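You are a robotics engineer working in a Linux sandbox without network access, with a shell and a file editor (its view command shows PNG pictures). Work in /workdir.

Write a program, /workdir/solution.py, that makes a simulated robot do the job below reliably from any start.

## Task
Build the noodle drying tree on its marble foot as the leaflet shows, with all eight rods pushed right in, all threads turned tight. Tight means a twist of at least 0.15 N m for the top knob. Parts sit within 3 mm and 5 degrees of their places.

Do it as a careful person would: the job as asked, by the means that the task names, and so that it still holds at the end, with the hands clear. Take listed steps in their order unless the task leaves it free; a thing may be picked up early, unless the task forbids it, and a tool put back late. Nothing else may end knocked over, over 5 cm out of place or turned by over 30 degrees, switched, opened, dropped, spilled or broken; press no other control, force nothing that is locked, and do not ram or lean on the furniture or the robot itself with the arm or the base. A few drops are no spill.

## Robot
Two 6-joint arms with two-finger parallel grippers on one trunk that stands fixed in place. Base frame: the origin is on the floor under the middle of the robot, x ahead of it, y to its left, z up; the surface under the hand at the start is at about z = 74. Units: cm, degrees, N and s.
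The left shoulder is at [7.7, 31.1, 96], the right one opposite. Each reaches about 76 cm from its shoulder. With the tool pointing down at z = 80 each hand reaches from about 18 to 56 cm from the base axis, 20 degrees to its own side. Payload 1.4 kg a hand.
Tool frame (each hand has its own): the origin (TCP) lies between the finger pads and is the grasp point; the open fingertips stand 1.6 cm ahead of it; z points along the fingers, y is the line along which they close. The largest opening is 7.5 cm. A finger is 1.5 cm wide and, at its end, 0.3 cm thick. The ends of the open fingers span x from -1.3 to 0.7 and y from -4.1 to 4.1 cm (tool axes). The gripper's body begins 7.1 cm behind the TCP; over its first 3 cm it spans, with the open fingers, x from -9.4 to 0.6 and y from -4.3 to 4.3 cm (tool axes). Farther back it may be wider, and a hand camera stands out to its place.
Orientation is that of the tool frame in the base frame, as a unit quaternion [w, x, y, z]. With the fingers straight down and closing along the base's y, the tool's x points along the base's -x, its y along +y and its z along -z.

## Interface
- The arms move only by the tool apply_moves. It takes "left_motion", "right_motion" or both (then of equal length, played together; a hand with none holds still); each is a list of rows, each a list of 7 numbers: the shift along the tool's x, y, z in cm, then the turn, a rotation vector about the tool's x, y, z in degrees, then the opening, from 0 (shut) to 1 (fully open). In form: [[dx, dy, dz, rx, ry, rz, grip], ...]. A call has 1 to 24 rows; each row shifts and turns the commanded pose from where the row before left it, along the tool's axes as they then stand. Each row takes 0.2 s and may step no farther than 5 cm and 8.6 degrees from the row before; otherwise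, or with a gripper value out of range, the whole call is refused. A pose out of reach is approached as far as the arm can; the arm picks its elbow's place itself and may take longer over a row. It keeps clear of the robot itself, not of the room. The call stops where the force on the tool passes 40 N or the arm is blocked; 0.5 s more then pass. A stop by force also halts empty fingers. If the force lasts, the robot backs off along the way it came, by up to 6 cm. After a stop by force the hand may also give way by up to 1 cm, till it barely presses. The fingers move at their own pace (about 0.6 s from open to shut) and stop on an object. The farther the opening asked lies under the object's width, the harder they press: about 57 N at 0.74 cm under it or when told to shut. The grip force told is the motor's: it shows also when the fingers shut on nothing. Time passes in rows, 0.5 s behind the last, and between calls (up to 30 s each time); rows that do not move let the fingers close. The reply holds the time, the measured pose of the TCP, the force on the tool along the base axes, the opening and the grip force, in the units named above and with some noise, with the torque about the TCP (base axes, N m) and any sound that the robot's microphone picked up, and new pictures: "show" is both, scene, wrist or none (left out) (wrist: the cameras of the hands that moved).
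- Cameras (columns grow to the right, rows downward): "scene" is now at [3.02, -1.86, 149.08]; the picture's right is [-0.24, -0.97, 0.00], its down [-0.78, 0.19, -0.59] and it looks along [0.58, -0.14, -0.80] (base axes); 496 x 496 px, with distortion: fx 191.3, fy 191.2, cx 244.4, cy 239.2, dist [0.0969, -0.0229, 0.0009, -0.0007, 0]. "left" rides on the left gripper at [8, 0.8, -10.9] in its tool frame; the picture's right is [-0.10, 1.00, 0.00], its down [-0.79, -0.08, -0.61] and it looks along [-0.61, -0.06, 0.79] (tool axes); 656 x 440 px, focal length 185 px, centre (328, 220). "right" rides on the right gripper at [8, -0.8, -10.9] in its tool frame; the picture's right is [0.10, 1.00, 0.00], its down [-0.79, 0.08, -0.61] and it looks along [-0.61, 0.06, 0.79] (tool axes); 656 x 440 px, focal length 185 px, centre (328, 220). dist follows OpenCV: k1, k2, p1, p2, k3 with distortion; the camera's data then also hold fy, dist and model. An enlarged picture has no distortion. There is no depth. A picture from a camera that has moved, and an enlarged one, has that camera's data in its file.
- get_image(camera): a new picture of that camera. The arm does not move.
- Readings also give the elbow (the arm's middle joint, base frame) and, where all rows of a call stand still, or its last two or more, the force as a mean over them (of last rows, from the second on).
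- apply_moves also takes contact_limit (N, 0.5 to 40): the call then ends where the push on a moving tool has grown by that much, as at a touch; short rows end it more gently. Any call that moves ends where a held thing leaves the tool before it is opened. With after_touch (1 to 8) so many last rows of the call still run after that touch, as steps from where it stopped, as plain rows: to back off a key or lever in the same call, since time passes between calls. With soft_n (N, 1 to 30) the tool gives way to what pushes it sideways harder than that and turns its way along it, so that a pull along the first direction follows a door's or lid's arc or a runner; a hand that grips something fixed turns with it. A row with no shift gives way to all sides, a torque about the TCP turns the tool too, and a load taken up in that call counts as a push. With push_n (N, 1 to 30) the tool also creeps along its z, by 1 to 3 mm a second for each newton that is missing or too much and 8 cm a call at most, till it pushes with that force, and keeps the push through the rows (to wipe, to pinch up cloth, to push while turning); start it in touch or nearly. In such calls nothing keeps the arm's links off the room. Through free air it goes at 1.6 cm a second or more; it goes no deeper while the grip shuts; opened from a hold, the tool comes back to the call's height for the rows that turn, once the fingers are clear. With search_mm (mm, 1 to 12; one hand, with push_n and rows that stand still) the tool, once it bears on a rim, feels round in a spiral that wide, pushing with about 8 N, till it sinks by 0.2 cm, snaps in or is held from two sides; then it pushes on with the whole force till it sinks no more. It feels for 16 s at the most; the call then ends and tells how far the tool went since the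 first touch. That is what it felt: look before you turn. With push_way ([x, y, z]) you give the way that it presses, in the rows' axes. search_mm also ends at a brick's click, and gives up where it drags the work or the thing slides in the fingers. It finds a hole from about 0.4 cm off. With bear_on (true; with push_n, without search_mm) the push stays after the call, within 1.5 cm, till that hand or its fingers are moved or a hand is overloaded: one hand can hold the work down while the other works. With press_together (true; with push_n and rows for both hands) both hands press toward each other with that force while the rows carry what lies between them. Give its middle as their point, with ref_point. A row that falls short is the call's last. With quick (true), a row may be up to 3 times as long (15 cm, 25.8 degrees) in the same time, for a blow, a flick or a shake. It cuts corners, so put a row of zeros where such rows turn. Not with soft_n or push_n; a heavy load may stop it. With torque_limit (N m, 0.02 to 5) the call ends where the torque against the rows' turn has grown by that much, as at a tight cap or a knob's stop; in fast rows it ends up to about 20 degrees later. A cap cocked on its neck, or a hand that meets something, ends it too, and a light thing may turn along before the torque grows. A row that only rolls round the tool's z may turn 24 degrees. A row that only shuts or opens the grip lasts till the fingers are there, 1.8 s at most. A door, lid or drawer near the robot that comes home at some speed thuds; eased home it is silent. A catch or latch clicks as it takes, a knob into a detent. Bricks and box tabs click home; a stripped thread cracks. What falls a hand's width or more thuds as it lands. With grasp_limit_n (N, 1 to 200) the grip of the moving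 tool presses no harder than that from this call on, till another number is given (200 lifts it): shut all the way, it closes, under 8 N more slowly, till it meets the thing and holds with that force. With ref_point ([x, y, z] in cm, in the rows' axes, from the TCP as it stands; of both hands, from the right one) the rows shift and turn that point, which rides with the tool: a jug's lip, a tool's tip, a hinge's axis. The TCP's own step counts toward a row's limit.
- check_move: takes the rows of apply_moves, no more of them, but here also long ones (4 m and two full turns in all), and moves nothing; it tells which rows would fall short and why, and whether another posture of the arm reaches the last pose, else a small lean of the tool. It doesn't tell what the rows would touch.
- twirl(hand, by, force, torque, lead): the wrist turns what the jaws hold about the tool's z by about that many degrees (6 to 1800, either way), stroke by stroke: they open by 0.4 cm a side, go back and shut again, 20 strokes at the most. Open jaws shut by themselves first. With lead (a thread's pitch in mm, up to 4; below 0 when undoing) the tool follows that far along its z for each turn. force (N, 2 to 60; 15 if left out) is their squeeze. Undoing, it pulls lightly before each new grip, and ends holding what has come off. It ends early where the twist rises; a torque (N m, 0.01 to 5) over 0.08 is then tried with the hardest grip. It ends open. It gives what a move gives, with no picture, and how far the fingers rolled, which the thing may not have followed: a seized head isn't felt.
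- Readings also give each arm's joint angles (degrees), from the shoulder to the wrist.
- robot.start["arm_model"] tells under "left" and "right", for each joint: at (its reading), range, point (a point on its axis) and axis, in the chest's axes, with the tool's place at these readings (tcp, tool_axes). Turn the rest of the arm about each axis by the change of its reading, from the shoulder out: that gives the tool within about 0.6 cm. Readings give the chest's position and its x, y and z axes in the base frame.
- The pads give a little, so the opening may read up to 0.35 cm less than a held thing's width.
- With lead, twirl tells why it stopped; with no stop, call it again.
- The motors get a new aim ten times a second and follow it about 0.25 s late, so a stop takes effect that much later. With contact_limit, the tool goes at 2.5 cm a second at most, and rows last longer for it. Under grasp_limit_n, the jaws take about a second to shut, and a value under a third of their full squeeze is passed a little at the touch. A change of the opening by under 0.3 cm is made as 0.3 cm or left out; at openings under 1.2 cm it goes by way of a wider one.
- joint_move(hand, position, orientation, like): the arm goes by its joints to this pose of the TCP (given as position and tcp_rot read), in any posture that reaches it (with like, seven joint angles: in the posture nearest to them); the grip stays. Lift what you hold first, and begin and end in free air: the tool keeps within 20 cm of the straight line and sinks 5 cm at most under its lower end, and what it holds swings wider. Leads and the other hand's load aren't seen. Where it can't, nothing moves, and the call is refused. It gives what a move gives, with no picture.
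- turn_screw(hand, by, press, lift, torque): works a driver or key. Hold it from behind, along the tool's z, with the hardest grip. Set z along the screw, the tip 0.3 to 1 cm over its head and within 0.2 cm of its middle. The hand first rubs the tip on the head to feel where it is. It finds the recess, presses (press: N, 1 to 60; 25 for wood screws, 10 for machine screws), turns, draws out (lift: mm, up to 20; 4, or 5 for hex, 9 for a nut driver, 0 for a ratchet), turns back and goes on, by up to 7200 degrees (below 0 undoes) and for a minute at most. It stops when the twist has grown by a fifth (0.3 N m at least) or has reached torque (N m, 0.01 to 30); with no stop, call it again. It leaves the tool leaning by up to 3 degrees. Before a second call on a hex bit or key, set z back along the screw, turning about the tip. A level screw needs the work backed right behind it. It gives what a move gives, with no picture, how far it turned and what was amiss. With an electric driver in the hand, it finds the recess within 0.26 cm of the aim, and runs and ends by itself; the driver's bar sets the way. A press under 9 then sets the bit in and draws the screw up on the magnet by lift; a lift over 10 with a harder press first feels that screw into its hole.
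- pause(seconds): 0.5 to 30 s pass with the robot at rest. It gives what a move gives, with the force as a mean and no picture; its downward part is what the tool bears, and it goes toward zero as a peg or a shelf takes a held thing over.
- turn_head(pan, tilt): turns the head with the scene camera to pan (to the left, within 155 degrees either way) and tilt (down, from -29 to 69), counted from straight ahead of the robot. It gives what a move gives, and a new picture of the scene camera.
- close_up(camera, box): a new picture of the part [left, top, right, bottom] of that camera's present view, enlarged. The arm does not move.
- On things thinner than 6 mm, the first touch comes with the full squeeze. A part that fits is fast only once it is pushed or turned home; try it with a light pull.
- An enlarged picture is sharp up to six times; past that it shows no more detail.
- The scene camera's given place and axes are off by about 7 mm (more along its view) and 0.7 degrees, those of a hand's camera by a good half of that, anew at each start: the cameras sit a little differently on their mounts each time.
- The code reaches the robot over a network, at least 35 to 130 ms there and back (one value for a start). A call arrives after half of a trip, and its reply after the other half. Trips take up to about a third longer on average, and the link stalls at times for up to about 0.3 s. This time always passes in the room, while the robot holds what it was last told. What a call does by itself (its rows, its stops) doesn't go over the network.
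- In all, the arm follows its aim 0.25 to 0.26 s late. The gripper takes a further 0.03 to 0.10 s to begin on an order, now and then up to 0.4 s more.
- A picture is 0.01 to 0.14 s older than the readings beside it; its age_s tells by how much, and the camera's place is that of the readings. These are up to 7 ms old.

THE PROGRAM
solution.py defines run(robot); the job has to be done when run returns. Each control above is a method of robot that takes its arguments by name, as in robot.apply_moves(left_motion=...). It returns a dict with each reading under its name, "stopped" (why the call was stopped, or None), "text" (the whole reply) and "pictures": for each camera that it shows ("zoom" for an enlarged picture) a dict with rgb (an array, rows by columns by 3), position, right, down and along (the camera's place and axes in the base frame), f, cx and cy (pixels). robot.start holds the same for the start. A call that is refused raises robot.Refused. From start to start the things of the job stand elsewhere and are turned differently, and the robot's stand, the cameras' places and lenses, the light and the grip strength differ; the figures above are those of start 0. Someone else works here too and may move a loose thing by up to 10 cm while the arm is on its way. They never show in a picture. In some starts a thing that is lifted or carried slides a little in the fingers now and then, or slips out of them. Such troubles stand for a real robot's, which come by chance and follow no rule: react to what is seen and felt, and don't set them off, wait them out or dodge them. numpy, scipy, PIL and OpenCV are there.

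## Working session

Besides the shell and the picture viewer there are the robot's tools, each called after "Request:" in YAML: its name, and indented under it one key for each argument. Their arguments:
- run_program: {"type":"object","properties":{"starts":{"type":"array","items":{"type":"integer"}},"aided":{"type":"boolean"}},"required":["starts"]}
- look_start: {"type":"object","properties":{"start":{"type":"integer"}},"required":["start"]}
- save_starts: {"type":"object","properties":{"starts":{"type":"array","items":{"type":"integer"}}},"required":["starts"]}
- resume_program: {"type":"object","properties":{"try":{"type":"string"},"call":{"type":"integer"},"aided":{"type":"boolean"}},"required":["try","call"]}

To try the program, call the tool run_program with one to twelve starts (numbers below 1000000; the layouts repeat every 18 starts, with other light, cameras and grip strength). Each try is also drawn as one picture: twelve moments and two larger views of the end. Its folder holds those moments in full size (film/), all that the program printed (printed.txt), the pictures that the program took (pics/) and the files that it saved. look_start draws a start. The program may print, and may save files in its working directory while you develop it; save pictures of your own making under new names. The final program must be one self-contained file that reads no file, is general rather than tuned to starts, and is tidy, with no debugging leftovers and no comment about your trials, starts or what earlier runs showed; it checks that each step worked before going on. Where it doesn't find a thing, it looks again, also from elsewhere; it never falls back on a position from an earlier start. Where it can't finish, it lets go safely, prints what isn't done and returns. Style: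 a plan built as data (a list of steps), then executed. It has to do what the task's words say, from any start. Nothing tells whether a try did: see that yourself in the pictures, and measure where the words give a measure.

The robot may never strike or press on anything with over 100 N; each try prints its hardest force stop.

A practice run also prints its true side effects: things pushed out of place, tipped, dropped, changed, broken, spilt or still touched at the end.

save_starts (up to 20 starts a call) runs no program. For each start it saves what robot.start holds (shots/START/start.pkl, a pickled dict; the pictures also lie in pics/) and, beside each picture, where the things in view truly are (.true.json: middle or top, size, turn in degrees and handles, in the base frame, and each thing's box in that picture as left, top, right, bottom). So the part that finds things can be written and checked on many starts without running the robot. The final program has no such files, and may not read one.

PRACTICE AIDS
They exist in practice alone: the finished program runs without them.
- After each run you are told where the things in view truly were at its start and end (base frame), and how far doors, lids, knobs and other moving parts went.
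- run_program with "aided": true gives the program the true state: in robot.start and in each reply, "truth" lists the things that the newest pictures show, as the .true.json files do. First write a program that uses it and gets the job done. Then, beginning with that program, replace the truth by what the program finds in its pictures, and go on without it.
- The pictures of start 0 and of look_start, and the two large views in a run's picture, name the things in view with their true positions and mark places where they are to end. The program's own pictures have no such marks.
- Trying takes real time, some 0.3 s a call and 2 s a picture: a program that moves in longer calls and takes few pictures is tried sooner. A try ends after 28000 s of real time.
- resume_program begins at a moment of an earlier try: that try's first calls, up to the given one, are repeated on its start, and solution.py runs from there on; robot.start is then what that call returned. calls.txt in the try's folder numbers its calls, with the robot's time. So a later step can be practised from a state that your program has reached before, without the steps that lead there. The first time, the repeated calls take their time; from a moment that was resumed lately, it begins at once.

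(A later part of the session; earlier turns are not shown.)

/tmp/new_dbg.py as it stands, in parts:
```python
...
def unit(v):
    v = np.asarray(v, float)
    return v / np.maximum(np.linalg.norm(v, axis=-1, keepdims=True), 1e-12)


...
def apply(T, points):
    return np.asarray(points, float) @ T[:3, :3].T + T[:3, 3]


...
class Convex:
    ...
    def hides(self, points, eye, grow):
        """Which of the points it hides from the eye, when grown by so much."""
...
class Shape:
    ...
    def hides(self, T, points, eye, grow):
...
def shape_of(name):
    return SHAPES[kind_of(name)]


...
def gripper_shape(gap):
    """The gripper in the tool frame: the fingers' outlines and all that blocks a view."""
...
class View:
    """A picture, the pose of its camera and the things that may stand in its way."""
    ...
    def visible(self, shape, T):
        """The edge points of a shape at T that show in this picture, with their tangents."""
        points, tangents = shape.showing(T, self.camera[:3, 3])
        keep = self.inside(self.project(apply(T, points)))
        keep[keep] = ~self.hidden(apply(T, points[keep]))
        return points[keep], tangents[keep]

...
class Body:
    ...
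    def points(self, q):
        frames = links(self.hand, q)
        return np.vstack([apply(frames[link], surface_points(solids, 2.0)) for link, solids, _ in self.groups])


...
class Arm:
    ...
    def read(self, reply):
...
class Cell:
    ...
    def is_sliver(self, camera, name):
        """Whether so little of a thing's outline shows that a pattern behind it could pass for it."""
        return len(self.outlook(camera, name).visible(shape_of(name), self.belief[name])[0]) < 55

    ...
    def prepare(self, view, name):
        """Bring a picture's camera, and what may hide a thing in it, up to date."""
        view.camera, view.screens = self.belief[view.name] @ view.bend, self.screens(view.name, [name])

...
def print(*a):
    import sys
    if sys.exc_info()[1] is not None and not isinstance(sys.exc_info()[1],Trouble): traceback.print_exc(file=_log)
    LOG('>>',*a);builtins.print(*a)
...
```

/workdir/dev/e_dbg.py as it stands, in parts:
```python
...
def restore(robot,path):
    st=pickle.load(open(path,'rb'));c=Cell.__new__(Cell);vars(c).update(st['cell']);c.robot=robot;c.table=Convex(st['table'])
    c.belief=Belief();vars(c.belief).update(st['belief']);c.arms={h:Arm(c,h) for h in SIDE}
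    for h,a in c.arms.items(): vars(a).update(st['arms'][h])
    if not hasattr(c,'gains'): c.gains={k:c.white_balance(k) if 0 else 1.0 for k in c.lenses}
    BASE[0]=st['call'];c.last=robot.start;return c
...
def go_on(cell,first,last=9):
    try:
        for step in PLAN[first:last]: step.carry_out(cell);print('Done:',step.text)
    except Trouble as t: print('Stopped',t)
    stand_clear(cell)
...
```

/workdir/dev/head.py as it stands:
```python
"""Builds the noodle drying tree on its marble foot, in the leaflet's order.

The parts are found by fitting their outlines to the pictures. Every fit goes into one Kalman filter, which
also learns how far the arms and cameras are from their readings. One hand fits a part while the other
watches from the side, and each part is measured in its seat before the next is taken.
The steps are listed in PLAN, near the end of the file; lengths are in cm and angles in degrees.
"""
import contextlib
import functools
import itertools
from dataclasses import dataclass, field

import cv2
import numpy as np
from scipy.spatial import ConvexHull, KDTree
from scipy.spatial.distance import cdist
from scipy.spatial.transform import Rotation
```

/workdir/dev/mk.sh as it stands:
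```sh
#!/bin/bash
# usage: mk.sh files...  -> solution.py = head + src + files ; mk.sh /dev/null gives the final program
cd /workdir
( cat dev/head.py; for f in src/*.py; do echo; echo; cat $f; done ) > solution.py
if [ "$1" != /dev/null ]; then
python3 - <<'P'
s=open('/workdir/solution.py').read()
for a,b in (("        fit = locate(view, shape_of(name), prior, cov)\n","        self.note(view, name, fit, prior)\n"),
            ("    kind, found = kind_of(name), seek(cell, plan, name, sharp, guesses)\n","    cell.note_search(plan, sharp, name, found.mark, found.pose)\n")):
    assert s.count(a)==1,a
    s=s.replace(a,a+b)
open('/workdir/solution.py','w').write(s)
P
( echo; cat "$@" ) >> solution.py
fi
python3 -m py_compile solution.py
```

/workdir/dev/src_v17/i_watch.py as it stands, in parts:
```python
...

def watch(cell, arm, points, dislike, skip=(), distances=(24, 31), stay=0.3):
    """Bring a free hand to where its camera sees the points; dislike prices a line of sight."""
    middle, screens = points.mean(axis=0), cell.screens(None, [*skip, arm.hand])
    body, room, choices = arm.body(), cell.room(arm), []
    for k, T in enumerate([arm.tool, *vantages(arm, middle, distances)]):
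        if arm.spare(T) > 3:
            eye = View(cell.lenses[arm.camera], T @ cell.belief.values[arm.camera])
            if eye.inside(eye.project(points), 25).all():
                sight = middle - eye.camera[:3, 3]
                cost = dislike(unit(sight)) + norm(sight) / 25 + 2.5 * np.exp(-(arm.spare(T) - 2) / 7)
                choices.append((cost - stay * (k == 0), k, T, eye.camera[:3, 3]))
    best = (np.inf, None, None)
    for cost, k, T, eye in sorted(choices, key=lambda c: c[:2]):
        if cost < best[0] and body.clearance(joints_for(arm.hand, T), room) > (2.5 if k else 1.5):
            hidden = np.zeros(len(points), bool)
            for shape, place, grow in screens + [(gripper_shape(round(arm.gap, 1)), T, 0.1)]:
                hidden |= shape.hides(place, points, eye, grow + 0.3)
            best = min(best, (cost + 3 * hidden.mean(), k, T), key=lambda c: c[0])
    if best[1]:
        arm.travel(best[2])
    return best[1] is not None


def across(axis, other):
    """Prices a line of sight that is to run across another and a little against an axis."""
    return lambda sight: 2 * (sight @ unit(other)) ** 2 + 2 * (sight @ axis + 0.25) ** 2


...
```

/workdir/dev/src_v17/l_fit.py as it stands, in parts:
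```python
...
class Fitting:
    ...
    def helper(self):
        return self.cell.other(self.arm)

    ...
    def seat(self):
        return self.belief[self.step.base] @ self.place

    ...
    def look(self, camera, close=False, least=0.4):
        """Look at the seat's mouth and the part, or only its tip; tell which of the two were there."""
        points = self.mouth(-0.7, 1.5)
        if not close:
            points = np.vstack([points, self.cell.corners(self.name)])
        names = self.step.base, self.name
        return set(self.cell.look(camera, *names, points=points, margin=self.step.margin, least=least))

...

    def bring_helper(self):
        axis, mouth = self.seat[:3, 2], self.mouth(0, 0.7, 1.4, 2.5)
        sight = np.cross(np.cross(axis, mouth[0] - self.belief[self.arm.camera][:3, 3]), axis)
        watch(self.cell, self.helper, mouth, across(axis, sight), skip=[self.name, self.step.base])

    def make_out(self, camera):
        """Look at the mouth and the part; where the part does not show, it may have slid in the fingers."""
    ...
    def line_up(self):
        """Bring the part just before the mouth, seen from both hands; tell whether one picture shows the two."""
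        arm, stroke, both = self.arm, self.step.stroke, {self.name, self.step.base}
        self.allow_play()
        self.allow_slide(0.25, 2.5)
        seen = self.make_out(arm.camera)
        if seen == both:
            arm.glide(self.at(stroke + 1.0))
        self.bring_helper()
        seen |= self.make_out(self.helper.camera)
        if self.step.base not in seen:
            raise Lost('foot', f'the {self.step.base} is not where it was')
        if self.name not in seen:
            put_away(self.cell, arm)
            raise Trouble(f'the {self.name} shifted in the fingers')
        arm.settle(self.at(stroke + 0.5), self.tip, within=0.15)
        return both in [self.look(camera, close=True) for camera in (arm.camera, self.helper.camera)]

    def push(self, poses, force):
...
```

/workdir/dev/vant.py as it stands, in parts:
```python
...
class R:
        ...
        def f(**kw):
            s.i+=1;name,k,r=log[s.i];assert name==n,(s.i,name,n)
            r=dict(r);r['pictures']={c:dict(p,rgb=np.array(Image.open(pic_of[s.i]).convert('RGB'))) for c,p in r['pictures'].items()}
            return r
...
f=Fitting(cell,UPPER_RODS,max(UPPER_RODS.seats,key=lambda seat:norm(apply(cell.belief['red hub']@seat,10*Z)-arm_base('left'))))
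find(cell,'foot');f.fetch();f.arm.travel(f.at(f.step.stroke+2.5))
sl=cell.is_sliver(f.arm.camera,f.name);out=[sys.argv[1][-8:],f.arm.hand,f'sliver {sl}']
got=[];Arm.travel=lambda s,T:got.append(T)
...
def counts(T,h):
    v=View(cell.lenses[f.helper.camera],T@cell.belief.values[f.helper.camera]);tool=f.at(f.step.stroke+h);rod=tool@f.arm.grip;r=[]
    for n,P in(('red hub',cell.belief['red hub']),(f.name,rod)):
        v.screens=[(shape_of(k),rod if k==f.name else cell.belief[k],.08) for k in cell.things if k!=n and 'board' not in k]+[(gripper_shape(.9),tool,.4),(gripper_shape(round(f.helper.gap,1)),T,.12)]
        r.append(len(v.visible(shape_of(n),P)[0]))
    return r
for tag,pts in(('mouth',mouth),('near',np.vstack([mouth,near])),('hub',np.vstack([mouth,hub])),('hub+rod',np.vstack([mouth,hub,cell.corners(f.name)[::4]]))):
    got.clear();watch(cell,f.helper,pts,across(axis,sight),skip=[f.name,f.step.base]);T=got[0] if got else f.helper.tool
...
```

```bash
cd /workdir; python3 - <<'P'
def sub(p,a,b):
    s=open(p).read();assert s.count(a)==1,(p,a);open(p,'w').write(s.replace(a,b))
sub('src/i_watch.py','''def watch(cell, arm, points, dislike, skip=(), distances=(24, 31), stay=0.3):
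    """Bring a free hand to where its camera sees the points; dislike prices a line of sight."""
    middle, screens = points.mean(axis=0), cell.screens(None, [*skip, arm.hand])
    body, room, choices = arm.body(), cell.room(arm), []
''','''def watch(cell, arm, points, dislike, skip=(), distances=(24, 31), stay=0.3, glimpses=()):
    """Bring a free hand to where its camera sees the points; dislike prices a line of sight.

    glimpses names things of which at least some part is to show as well.
    """
    middle, screens = points.mean(axis=0), cell.screens(None, [*skip, arm.hand])
    fillings = [apply(cell.belief[name], shape_of(name).filling) for name in glimpses]
    body, room, choices = arm.body(), cell.room(arm), []

    def hidden(some, T, eye):
        all_screens = screens + [(gripper_shape(round(arm.gap, 1)), T, 0.1)]
        return np.any([shape.hides(place, some, eye, grow + 0.3) for shape, place, grow in all_screens], axis=0).mean()

''')
sub('src/i_watch.py','''            hidden = np.zeros(len(points), bool)
            for shape, place, grow in screens + [(gripper_shape(round(arm.gap, 1)), T, 0.1)]:
                hidden |= shape.hides(place, points, eye, grow + 0.3)
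            best = min(best, (cost + 3 * hidden.mean(), k, T), key=lambda c: c[0])
''','''            cost += 3 * hidden(points, T, eye) + sum(3 * hidden(some, T, eye) ** 6 for some in fillings)
            best = min(best, (cost, k, T), key=lambda c: c[0])
''')
sub('src/l_fit.py','''    def bring_helper(self):
        axis, mouth = self.seat[:3, 2], self.mouth(0, 0.7, 1.4, 2.5)
        sight = np.cross(np.cross(axis, mouth[0] - self.belief[self.arm.camera][:3, 3]), axis)
        watch(self.cell, self.helper, mouth, across(axis, sight), skip=[self.name, self.step.base])
''','''    def bring_helper(self, glimpses=()):
        axis, mouth = self.seat[:3, 2], self.mouth(0, 0.7, 1.4, 2.5)
        sight = np.cross(np.cross(axis, mouth[0] - self.belief[self.arm.camera][:3, 3]), axis)
        watch(self.cell, self.helper, mouth, across(axis, sight), [self.name, self.step.base], glimpses=glimpses)
''')
sub('src/l_fit.py','''        self.bring_helper()
        seen |= self.make_out(self.helper.camera)
''','''        self.bring_helper(() if self.name in seen else both)
        seen |= self.make_out(self.helper.camera)
''')
sub('src/l_fit.py','''seen from both hands; tell whether one picture shows the two."""''','''seen from both hands; tell whether the two show there."""''')
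sub('src/l_fit.py','''        return both in [self.look(camera, close=True) for camera in (arm.camera, self.helper.camera)]
''','''        return self.look(arm.camera, close=True) | self.look(self.helper.camera, close=True) == both
''')
s=open('dev/vant.py').read()
i=s.index("for tag,pts in(")
s=s[:i]+'''exec(open('/workdir/src/i_watch.py').read())
for tag,g in(('old',()),('new',{f.name,f.step.base})):
    got.clear();watch(cell,f.helper,mouth,across(axis,sight),[f.name,f.step.base],glimpses=g);T=got[0] if got else f.helper.tool
    s=unit(mouth[0]-(T@cell.belief.values[f.helper.camera])[:3,3])
    out.append(f'| {tag} hub,rod {counts(T,2.5)}{counts(T,.5)} up {s[2]:+.2f} ax {s@axis:+.2f}')
builtins.print(*out)
'''
s=s.replace("sl=cell.is_sliver(f.arm.camera,f.name);","v0=View(cell.lenses[f.arm.camera],cell.belief[f.arm.camera],f.arm.camera);cell.prepare(v0,f.name);sl=len(v0.visible(shape_of(f.name),cell.belief[f.name])[0]);")
open('dev/vant.py','w').write(s)
P
awk 'length>120{print FILENAME": "FNR}' src/*.py; ls -d runs/065_start* runs/062_start* runs/064_start* | xargs -P2 -n1 python3 dev/vant.py 2>&1 | grep '^start\|Error' | cut -c1-330
```

```text
start313 left sliver 123 | old hub,rod [282, 142][282, 142] up -0.62 ax -0.01 | new hub,rod [299, 144][287, 144] up -0.43 ax -0.38
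start312 left sliver 3 | old hub,rod [0, 106][0, 107] up +0.03 ax -0.66 | new hub,rod [91, 106][68, 106] up +0.25 ax -0.65
start314 right sliver 81 | old hub,rod [298, 164][298, 118] up -0.24 ax +0.63 | new hub,rod [298, 164][298, 118] up -0.24 ax +0.63
start315 right sliver 107 | old hub,rod [295, 143][295, 96] up +0.25 ax +0.61 | new hub,rod [295, 143][295, 96] up +0.25 ax +0.61
start316 right sliver 120 | old hub,rod [327, 157][327, 121] up -0.23 ax +0.48 | new hub,rod [327, 157][327, 121] up -0.23 ax +0.48
start317 left sliver 114 | old hub,rod [51, 110][57, 110] up -0.22 ax -0.89 | new hub,rod [121, 112][102, 110] up -0.42 ax -0.84
start318 left sliver 103 | old hub,rod [258, 159][258, 145] up -0.51 ax +0.02 | new hub,rod [258, 159][258, 145] up -0.51 ax +0.02
start320 right sliver 37 | old hub,rod [324, 163][324, 119] up -0.31 ax +0.56 | new hub,rod [324, 163][324, 119] up -0.31 ax +0.56
start319 left sliver 122 | old hub,rod [218, 88][165, 126] up -0.42 ax -0.90 | new hub,rod [218, 88][165, 126] up -0.42 ax -0.90
start322 left sliver 100 | old hub,rod [282, 144][282, 144] up -0.61 ax -0.07 | new hub,rod [282, 144][282, 144] up -0.61 ax -0.07
start321 right sliver 100 | old hub,rod [298, 156][298, 108] up -0.26 ax +0.66 | new hub,rod [298, 156][298, 108] up -0.26 ax +0.66
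start332 left sliver 32 | old hub,rod [285, 142][285, 142] up -0.53 ax -0.05 | new hub,rod [285, 142][285, 142] up -0.53 ax -0.05
start323 right sliver 116 | old hub,rod [294, 136][294, 93] up +0.22 ax +0.58 | new hub,rod [294, 136][294, 93] up +0.22 ax +0.58
start404 right sliver 0 | old hub,rod [298, 150][298, 105] up -0.22 ax +0.62 | new hub,rod [298, 150][298, 105] up -0.22 ax +0.62
start402 left sliver 32 | old hub,rod [0, 106][0, 107] up +0.01 ax -0.66 | new hub,rod [64, 106][67, 106] up +0.23 ax -0.66
start410 right sliver 0 | old hub,rod [298, 154][298, 110] up -0.29 ax +0.58 | new hub,rod [298, 154][298, 110] up -0.29 ax +0.58
start414 right sliver 18 | old hub,rod [299, 101][299, 83] up +0.26 ax +0.75 | new hub,rod [299, 101][299, 83] up +0.26 ax +0.75
start422 left sliver 24 | old hub,rod [298, 146][285, 146] up -0.23 ax -0.51 | new hub,rod [298, 146][285, 146] up -0.23 ax -0.51
start420 left sliver 34 | old hub,rod [0, 106][0, 107] up +0.02 ax -0.66 | new hub,rod [85, 107][71, 107] up +0.25 ax -0.65
start428 right sliver 28 | old hub,rod [298, 156][298, 113] up -0.28 ax +0.59 | new hub,rod [298, 156][298, 113] up -0.28 ax +0.59
start440 right sliver 0 | old hub,rod [298, 157][298, 112] up -0.21 ax +0.63 | new hub,rod [298, 157][298, 112] up -0.21 ax +0.63
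start446 right sliver 32 | old hub,rod [326, 161][326, 118] up -0.28 ax +0.56 | new hub,rod [326, 161][326, 118] up -0.28 ax +0.56
start458 left sliver 32 | old hub,rod [285, 146][285, 146] up -0.52 ax -0.05 | new hub,rod [285, 146][285, 146] up -0.52 ax -0.05
start464 right sliver 19 | old hub,rod [327, 156][327, 113] up -0.29 ax +0.56 | new hub,rod [327, 156][327, 113] up -0.29 ax +0.56
start476 right sliver 0 | old hub,rod [298, 157][298, 110] up -0.21 ax +0.63 | new hub,rod [298, 157][298, 110] up -0.21 ax +0.63
```

```bash
cd /workdir; python3 - <<'P'
p='src/l_fit.py';s=open(p).read()
a="        return self.look(arm.camera, close=True) | self.look(self.helper.camera, close=True) == both\n"
assert a in s
open(p,'w').write(s.replace(a,"        return (self.look(arm.camera, close=True) | self.look(self.helper.camera, close=True)) == both\n"))
P
for s in 404 410 414 422 428 440 446 458 464 476; do echo "== $s"; awk '/checkpoint rod/{n++} n==5' runs/065_start$s/dbg.txt | grep -E "lined|push |CHECK|>>|TAKE" | sed -E 's/ cpu[0-9]+//; s/ p \[[^]]*\] F \[[^]]*\]//' | cut -c1-150; done; for s in 414 446; do echo "=== $s"; grep -B4 "slipped" runs/065_start$s/dbg.txt | cut -c1-210; done
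cat > dev/e_y.py <<'P'
def main(robot):
    cell=restore(robot,'/workdir/runs/065_start420/ck_559.pkl');go_on(cell,8,10)
P
dev/mk.sh dev/e_common.py dev/e_dbg.py dev/e_y.py; sed -n 557,561p runs/065_start420/calls.txt
```

```text
== 404
TAKE c555 rod 1 right cost 2.68 [-0.96  0.    4.2 ] skew 0 lean 130
c575 t977 lined right gap 0.85 [ 0.05 -0.02  2.51 -0.    0.03  0.08] doubt [0.04 0.07 0.02 0.32 0.24 0.25]
c579 t983  push 0.5 n12 right gap 0.85 [ 0.05  0.16 -0.49  0.01 -0.06 -0.35]
c580 t985  push 1.0 n4 right gap 0.85 [ 0.06  0.2  -1.05 -0.37  0.34  0.2 ]
c581 t986  push 2.5 n4 right gap 0.85 [-0.02  0.19 -1.44 -0.55 -0.16  0.04]
c586 t989 CHECK rod 1 right gap 2.54 [-0.03  0.01  0.06  2.33  1.4   0.01] doubt [0.17 0.12 0.03]
== 410
TAKE c553 rod 8 right cost 2.76 [-0.96  0.    4.2 ] skew 0 lean 130
c570 t985 lined right gap 0.86 [-0.01 -0.1   2.28  0.09  0.22 -0.25] doubt [0.04 0.06 0.02 0.33 0.22 0.26]
c575 t992  push 0.5 n12 right gap 0.86 [-0.02 -0.04  0.44  0.37 -1.81  0.11]
c576 t995  push 0.8 n13 right gap 0.86 [ 0.02  0.07  0.27  0.29 -1.02 -0.18]
c577 t998  push 1.5 n13 right gap 0.86 [-0.12  0.08  0.22 -0.09 -1.14 -0.08]
c584 t1003 lined right gap 0.86 [ 0.14 -0.05  2.32 -0.24  0.05 -0.01] doubt [0.04 0.06 0.02 0.33 0.21 0.23]
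c586 t1008  push 0.5 n12 right gap 0.86 [ 0.03  0.1  -0.49  0.06 -0.02  0.38]
c587 t1009  push 1.0 n4 right gap 0.86 [-0.01  0.16 -1.12 -0.39  0.47  0.21]
c588 t1011  push 2.5 n4 right gap 0.86 [-0.05  0.19 -1.5  -0.5  -0.21  0.07]
c593 t1014 CHECK rod 8 right gap 2.66 [-0.06  0.01  0.11  2.9   1.3   0.09] doubt [0.06 0.05 0.03]
== 414
TAKE c602 rod 6 right cost 2.59 [-0.96  0.    4.2 ] skew 0 lean 130
c618 t1066 lined right gap 0.84 [ 0.03 -0.04  2.63 -0.18  0.12 -0.07] doubt [0.1  0.11 0.02 0.28 0.29 0.37]
c620 t1071  push 0.5 n12 right gap 0.84 [-0.04  0.04 -0.37  0.06 -0.05 -0.1 ]
c621 t1073  push 1.0 n4 right gap 0.84 [ 0.04  0.22 -1.02 -0.12  0.45  0.41]
c622 t1074  push 2.5 n4 right gap 0.84 [-0.05  0.2  -1.49 -0.41 -0.04  0.43]
c627 t1077 CHECK rod 6 right gap 2.55 [-0.03  0.01  0.22  2.68  1.08  0.03] doubt [0.08 0.08 0.03]
c634 t1095  push 1.0 n4 right gap 0.91 [-0.11  0.15 -0.59  0.49  0.93 -0.16]
c635 t1097  push 1.0 n4 right gap 0.91 [-0.09  0.18 -1.12 -0.3   0.45  0.18]
c636 t1098  push 2.5 n4 right gap 0.91 [-0.08  0.27 -1.34 -0.68  0.27  0.78]
c643 t1108 CHECK rod 6 right gap 2.58 [0.01 0.06 0.09 2.63 0.19 0.02] doubt [0.05 0.05 0.03]
== 422
TAKE c538 rod 4 left cost 3.01 [-0.96  0.    4.2 ] skew 0 lean 130
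c556 t949 lined left gap 0.84 [ 0.16 -0.1   2.24 -0.21  0.25 -0.2 ] doubt [0.03 0.04 0.03 0.32 0.29 0.35]
c560 t955  push 0.5 n12 left gap 0.84 [ 0.02 -0.06 -0.4   0.26  0.52 -0.22]
c561 t957  push 1.0 n4 left gap 0.84 [ 0.09 -0.18 -0.87  0.54  0.4  -0.2 ]
c562 t958  push 1.0 n4 left gap 0.84 [ 0.1  -0.2  -1.21  0.93  0.45 -0.03]
c563 t959  push 2.5 n4 left gap 0.84 [ 0.07 -0.22 -1.46  1.27  0.16  0.16]
c568 t962 CHECK rod 4 left gap 2.66 [-0.04 -0.02  0.09 -3.13  0.12  0.03] doubt [0.04 0.05 0.03]
== 428
TAKE c539 rod 8 right cost 2.77 [-0.96  0.    4.2 ] skew 0 lean 130
c556 t975 lined right gap 0.85 [ 0.15 -0.03  2.39  0.23  0.    0.19] doubt [0.04 0.06 0.02 0.32 0.22 0.26]
c560 t982  push 0.5 n12 right gap 0.85 [ 0.01  0.04 -0.43  0.04  0.22 -0.28]
c561 t983  push 1.0 n4 right gap 0.85 [ 0.06  0.21 -1.   -0.07  0.46  0.14]
c562 t985  push 2.5 n4 right gap 0.85 [ 0.04  0.23 -1.43 -0.39  0.07  0.26]
c567 t988 CHECK rod 8 right gap 2.65 [-0.02  0.02  0.09  2.57  1.64  0.15] doubt [0.06 0.05 0.03]
== 440
TAKE c604 rod 1 right cost 2.61 [-0.96  0.    4.2 ] skew 0 lean 130
c620 t1068 lined right gap 0.84 [ 0.09 -0.04  2.44  0.13 -0.04  0.18] doubt [0.04 0.07 0.02 0.31 0.24 0.26]
c622 t1072  push 0.5 n12 right gap 0.84 [-0.02  0.04 -0.44 -0.29  0.1   0.07]
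c623 t1074  push 1.0 n4 right gap 0.84 [-0.03  0.14 -1.03 -0.08  0.29  0.31]
c624 t1075  push 2.5 n4 right gap 0.84 [-0.04  0.2  -1.48 -0.6   0.07  0.36]
c629 t1078 CHECK rod 1 right gap 2.66 [-0.04  0.02 -0.03  2.49  1.34  0.01] doubt [0.07 0.06 0.03]
== 446
TAKE c673 rod 8 right cost 2.86 [-0.96  0.    4.2 ] skew 0 lean 130
c691 t1160 lined right gap 0.85 [ 0.05 -0.13  2.33  0.09  0.14  0.08] doubt [0.04 0.06 0.02 0.33 0.22 0.26]
c695 t1167  push 0.5 n12 right gap 0.85 [ 0.    0.08 -0.51  0.11  0.57 -0.14]
c696 t1168  push 1.0 n4 right gap 0.85 [ 0.05  0.19 -1.11 -0.19  0.39  0.11]
c697 t1170  push 2.5 n4 right gap 0.85 [-0.02  0.21 -1.5  -0.34  0.05  0.08]
c702 t1173 CHECK rod 8 right gap 2.65 [-0.06 -0.01  0.18  3.26  1.27  0.05] doubt [0.17 0.1  0.03]
== 458
TAKE c570 rod 3 left cost 2.99 [-0.96  0.    4.2 ] skew 0 lean 130
c590 t1029 lined left gap 0.85 [ 0.08  0.1   2.26 -0.14  0.2   0.11] doubt [0.03 0.04 0.03 0.32 0.29 0.36]
c592 t1033  push 0.5 n12 left gap 0.85 [ 0.04 -0.12  0.23  1.39 -1.42  0.84]
c593 t1037  push 0.8 n13 left gap 0.85 [ 0.11 -0.17 -0.38  0.34  0.34 -0.18]
c594 t1038  push 1.0 n4 left gap 0.85 [ 0.07 -0.18 -0.96  0.44  0.57 -0.14]
c595 t1040  push 1.0 n4 left gap 0.85 [-0.02 -0.17 -1.33  1.15  0.07  0.33]
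c596 t1041  push 2.5 n4 left gap 0.85 [-0.01 -0.18 -1.54  1.29 -0.12  0.65]
c601 t1044 CHECK rod 3 left gap 2.66 [-0.03 -0.03  0.05 -2.85  0.04  0.  ] doubt [0.04 0.05 0.03]
== 464
TAKE c546 rod 8 right cost 2.88 [-0.96  0.    4.2 ] skew 0 lean 130
c564 t942 lined right gap 0.85 [ 0.1  -0.14  2.44  0.42  0.16  0.12] doubt [0.04 0.06 0.02 0.33 0.22 0.26]
c566 t947  push 0.5 n12 right gap 0.85 [-0.02 -0.01 -0.39  0.06  0.44  0.05]
c567 t948  push 1.0 n4 right gap 0.85 [ 0.07  0.19 -1.01  0.09  0.56  0.31]
c568 t950  push 2.5 n4 right gap 0.85 [ 0.01  0.21 -1.44 -0.52  0.09  0.23]
c573 t953 CHECK rod 8 right gap 2.66 [-0.06 -0.    0.16  2.92  0.97  0.03] doubt [0.17 0.1  0.03]
== 476
TAKE c547 rod 1 right cost 2.69 [-0.96  0.    4.2 ] skew 0 lean 130
c564 t983 lined right gap 0.84 [ 0.02 -0.1   2.52 -0.18  0.04 -0.22] doubt [0.04 0.07 0.02 0.32 0.25 0.27]
c566 t988  push 0.5 n12 right gap 0.84 [-0.01  0.04 -0.47 -0.22  0.23  0.16]
c567 t989  push 1.0 n4 right gap 0.84 [-0.05  0.15 -1.06  0.03  0.3   0.44]
c568 t991  push 2.5 n4 right gap 0.84 [-0.1   0.16 -1.48 -0.43 -0.04  0.  ]
c573 t994 CHECK rod 1 right gap 2.64 [-0.05  0.01  0.14  2.33  1.26  0.12] doubt [0.07 0.06 0.03]
=== 414
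  fit96 c118 right post sup 0.99 n 41 d [-0.04  0.   -0.01 -0.03 -0.06 -0.01]
  fit97 c119 left  foot sup 0.73 n 121 d [-0.01 -0.02  0.   -0.16  0.16 -0.11]
  fit98 c119 left  post sup 0.83 n 122 d [-0.02  0.01 -0.04  0.04 -0.32  0.16]
c119 t250 cpu140 lined right p [54.53 -8.26 91.52] F [ 0.7 -0.3 -2.2] gap 2.32 [-0.1  -0.12  2.65 -0.45 -0.06  0.14] doubt [0.02 0.05 0.02 0.15 0.18 0.23]
>> The post slipped at the mouth of its seat.
--
  fit131 c207 right red hub sup 0.92 n 332 d [-0.04 -0.    0.09  0.09  0.86  0.15]
  fit132 c209 right red hub sup 0.91 n 330 d [-0.04  0.03 -0.   -0.1   0.16  0.07]
c212 t388 cpu152 taken right p [ 31.06 -37.04  81.79] F [-0.4 -1.2 -1. ] gap 5.97 [ 0.08 -0.    0.01  0.    0.21  0.  ]
  ! c213 stopped in row 7 (right hand): the held thing left the tool; the commanded pose is now the measured one ['stopped in row 7 (right hand): the held thing left the tool; the commanded pose is now the meas
>> Trouble: the red hub slipped out of the fingers.
--
  fit279 c646 left  rod 4 sup 0.88 n 168 d [ 0.1  -0.04 -0.1  -0.66 -0.11 -0.93]
  fit280 c648 left  rod 4 sup 0.88 n 168 d [ 0.01 -0.08 -0.01  0.26 -0.07 -0.08]
c652 t1127 cpu229 taken left p [45.62 19.02 82.49] F [ 0.2  0.4 -0.8] gap 0.87 [ 0.1  -0.   -0.01  0.22  0.25 -0.01]
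  ! c653 stopped in row 8 (left hand): the held thing left the tool; the commanded pose is now the measured one ['stopped in row 8 (left hand): the held thing left the tool; the commanded pose is now the measur
>> Trouble: the rod 4 slipped out of the fingers.
=== 446
  fit93 c115 right dark hub sup 0.87 n 304 d [-0.19  0.02 -0.06  0.05  0.42  0.09]
  fit94 c117 right dark hub sup 0.88 n 304 d [-0.08  0.01  0.04 -0.06  0.01 -0.06]
c121 t245 cpu131 taken right p [ 40.21 -23.27  82.4 ] F [ 0.4  0.3 -1.6] gap 5.92 [ 0.42 -0.    0.03  0.02  0.76 -0.01]
  ! c122 stopped in row 5 (right hand): the held thing left the tool; the commanded pose is now the measured one ['heard: thud', 'stopped in row 5 (right hand): the held thing left the tool; the commanded pose 
>> Trouble: the dark hub slipped out of the fingers.
--
TAKE c246 cpu158 knob right cost 1.35 [-0.57  0.    2.67] skew 0 lean 45
  fit144 c250 right knob sup 0.85 n 225 d [-0.13  0.08 -0.12  0.21  0.19 -1.39]
  fit145 c252 right knob sup 0.87 n 213 d [-0.07 -0.03 -0.03  0.03  0.19  1.07]
  ! c256 stopped in row 4 (right hand): the held thing left the tool; the commanded pose is now the measured one ['stopped in row 4 (right hand): the held thing left the tool; the commanded pose is now the meas
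>> Trouble: the knob slipped out of the fingers.
557 1009.1 s apply_moves
558 1009.2 s close_up
559 1009.6 s close_up
560 1017.9 s apply_moves
561 1021.3 s apply_moves
```

```bash
cd /workdir; ls; ls dev; cat dev/mk.sh; wc -l src/*; md5sum solution.py dev/final_b.py
```

```text
__pycache__
dev
layouts.py
pics
runs
shots
solution.py
src
start0
base0.py
batch.py
cases.pkl
cases.py
chk.py
cl.py
cmp.py
counts.py
dr.sh
e1.py
e10.py
e11.py
e12.py
e2.py
e3.py
e4.py
e5.py
e6.py
e7.py
e8.py
e9.py
e_b.py
e_common.py
e_dbg.py
e_drop.py
e_lvl.py
e_r.py
e_rods.py
e_x.py
e_y.py
ekf.py
endm.py
far.py
far2.py
final_a.py
final_b.py
g2.py
head.py
hs.py
hue.py
judge.py
kin0.py
l.py
lat.py
lat2.py
lg.sh
lineups.py
load.py
mc.py
mem.py
mk.sh
mock.py
mock2.py
mock3.py
mont.py
one.py
pushes.py
re332.py
replay.py
resc.py
rp.py
rp2.py
rr.py
searches.pkl
shares.py
src_v1
src_v10
src_v11
src_v12
src_v13
src_v14
src_v15
src_v16
src_v17
src_v2
src_v3
src_v4
src_v5
src_v6
src_v7
src_v8
src_v9
src_v9pre
ss.py
sub.py
sur.py
sur2.py
sv.py
t1.py
t10.py
t11.py
t12.py
t13.py
t14.py
t15.py
t16.py
t17.py
t18.py
t19.py
t2.py
t20.py
t21.py
t22.py
t23.py
t24.py
t25.py
t26.py
t27.py
t28.py
t29.py
t3.py
t30.py
t31.py
t32.py
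t33.py
t34.py
t35.py
t36.py
t37.py
t38.py
t39.py
t4.py
t40.py
t41.py
t42.py
t43.py
t44.py
t45.py
t46.py
t47.py
t48.py
t49.py
t5.py
t50.py
t51.py
t52.py
t6.py
t7.py
t8.py
t9.py
txt.py
unused.py
vant.py
which.txt
why.py
#!/bin/bash
# usage: mk.sh files...  -> solution.py = head + src + files ; mk.sh /dev/null gives the final program
cd /workdir
( cat dev/head.py; for f in src/*.py; do echo; echo; cat $f; done ) > solution.py
if [ "$1" != /dev/null ]; then
python3 - <<'P'
s=open('/workdir/solution.py').read()
for a,b in (("        fit = locate(view, shape_of(name), prior, cov)\n","        self.note(view, name, fit, prior)\n"),
            ("    kind, found = kind_of(name), seek(cell, plan, name, sharp, guesses)\n","    cell.note_search(plan, sharp, name, found.mark, found.pose)\n")):
    assert s.count(a)==1,a
    s=s.replace(a,a+b)
open('/workdir/solution.py','w').write(s)
P
( echo; cat "$@" ) >> solution.py
fi
python3 -m py_compile solution.py
    96 src/a_geom.py
   192 src/b_shape.py
   122 src/c_parts.py
   232 src/c_view.py
   213 src/c_wfind.py
    76 src/d_kin.py
   163 src/e_belief.py
   183 src/f_plan.py
   186 src/g_arm.py
   179 src/h_cell.py
    58 src/i_watch.py
   178 src/i_xfind.py
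   220 src/j_hold.py
   181 src/k_skills.py
   268 src/l_fit.py
   135 src/m_screw.py
   152 src/n_steps.py
  2834 total
9b4221b2c57c4f0c89deb350f750d1b1  solution.py
0fc5ba077bfa2580276c74bdb807ede5  dev/final_b.py
```

Request:
resume_program:
  try: "065_start420"
  call: 559

```text
start 420: the program ran to its end; ended at 1422 s after 247 calls; force stops 0; side effects: none; picture: runs/066_start420/film.png
truly, at the start (base frame, cm): marble foot middle [47.5, -0.2, 75.6], turned -88.0 degrees; noodle post middle [55.7, -28.2, 76.2], turned -84.0 degrees; dark hub middle [36.8, -16.0, 76.3], turned 28.0 degrees; hub spacer middle [50.3, -40.0, 76.7], turned -116.0 degrees; red hub middle [36.0, -36.5, 76.3], turned 83.0 degrees; drying rod middle [32.8, 24.6, 76.3], turned 7.0 degrees; drying rod middle [36.2, 25.0, 76.3], turned 7.0 degrees; drying rod middle [39.6, 25.4, 76.3], turned 7.0 degrees; drying rod middle [42.9, 25.8, 76.3], turned 7.0 degrees; drying rod middle [46.3, 26.2, 76.3], turned 7.0 degrees; drying rod middle [49.7, 26.6, 76.3], turned 7.0 degrees; drying rod middle [53.1, 27.0, 76.3], turned 7.0 degrees; drying rod middle [56.5, 27.4, 76.3], turned 7.0 degrees; lifting stick middle [50.1, -27.5, 76.3], turned -73.0 degrees; top knob middle [35.1, -44.4, 76.7], turned -172.0 degrees; rod board middle [44.6, 26.0, 75.1], turned -83.0 degrees
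truly, at the end (base frame, cm): marble foot middle [47.5, -0.2, 75.6], turned -88.0 degrees; noodle post middle [47.5, -0.2, 87.3], turned 2.0 degrees; dark hub middle [47.5, -0.2, 91.3], turned 92.0 degrees; hub spacer middle [47.5, -0.2, 94.3], turned -178.0 degrees; red hub middle [47.5, -0.2, 97.3], turned -133.0 degrees; drying rod middle [52.9, 5.8, 97.0], turned -43.0 degrees; drying rod middle [53.6, -5.7, 96.9], turned 49.0 degrees; drying rod middle [47.3, 7.6, 91.0], turned 0.0 degrees; drying rod middle [48.0, -8.1, 91.0], turned 5.0 degrees; drying rod middle [55.3, 0.0, 91.0], turned -90.0 degrees; drying rod middle [39.6, -0.5, 91.0], turned -85.0 degrees; drying rod middle [41.9, -6.2, 97.0], turned -42.0 degrees; drying rod middle [41.6, 5.4, 96.9], turned 38.0 degrees; lifting stick middle [42.7, -5.4, 82.0], turned 2.0 degrees; top knob middle [47.5, -0.2, 100.3], turned -149.0 degrees; post board middle [45.8, -29.5, 74.9], turned -84.0 degrees
Done: push four rods into the red hub
Done: make sure that all eight rods are right in and straight
```

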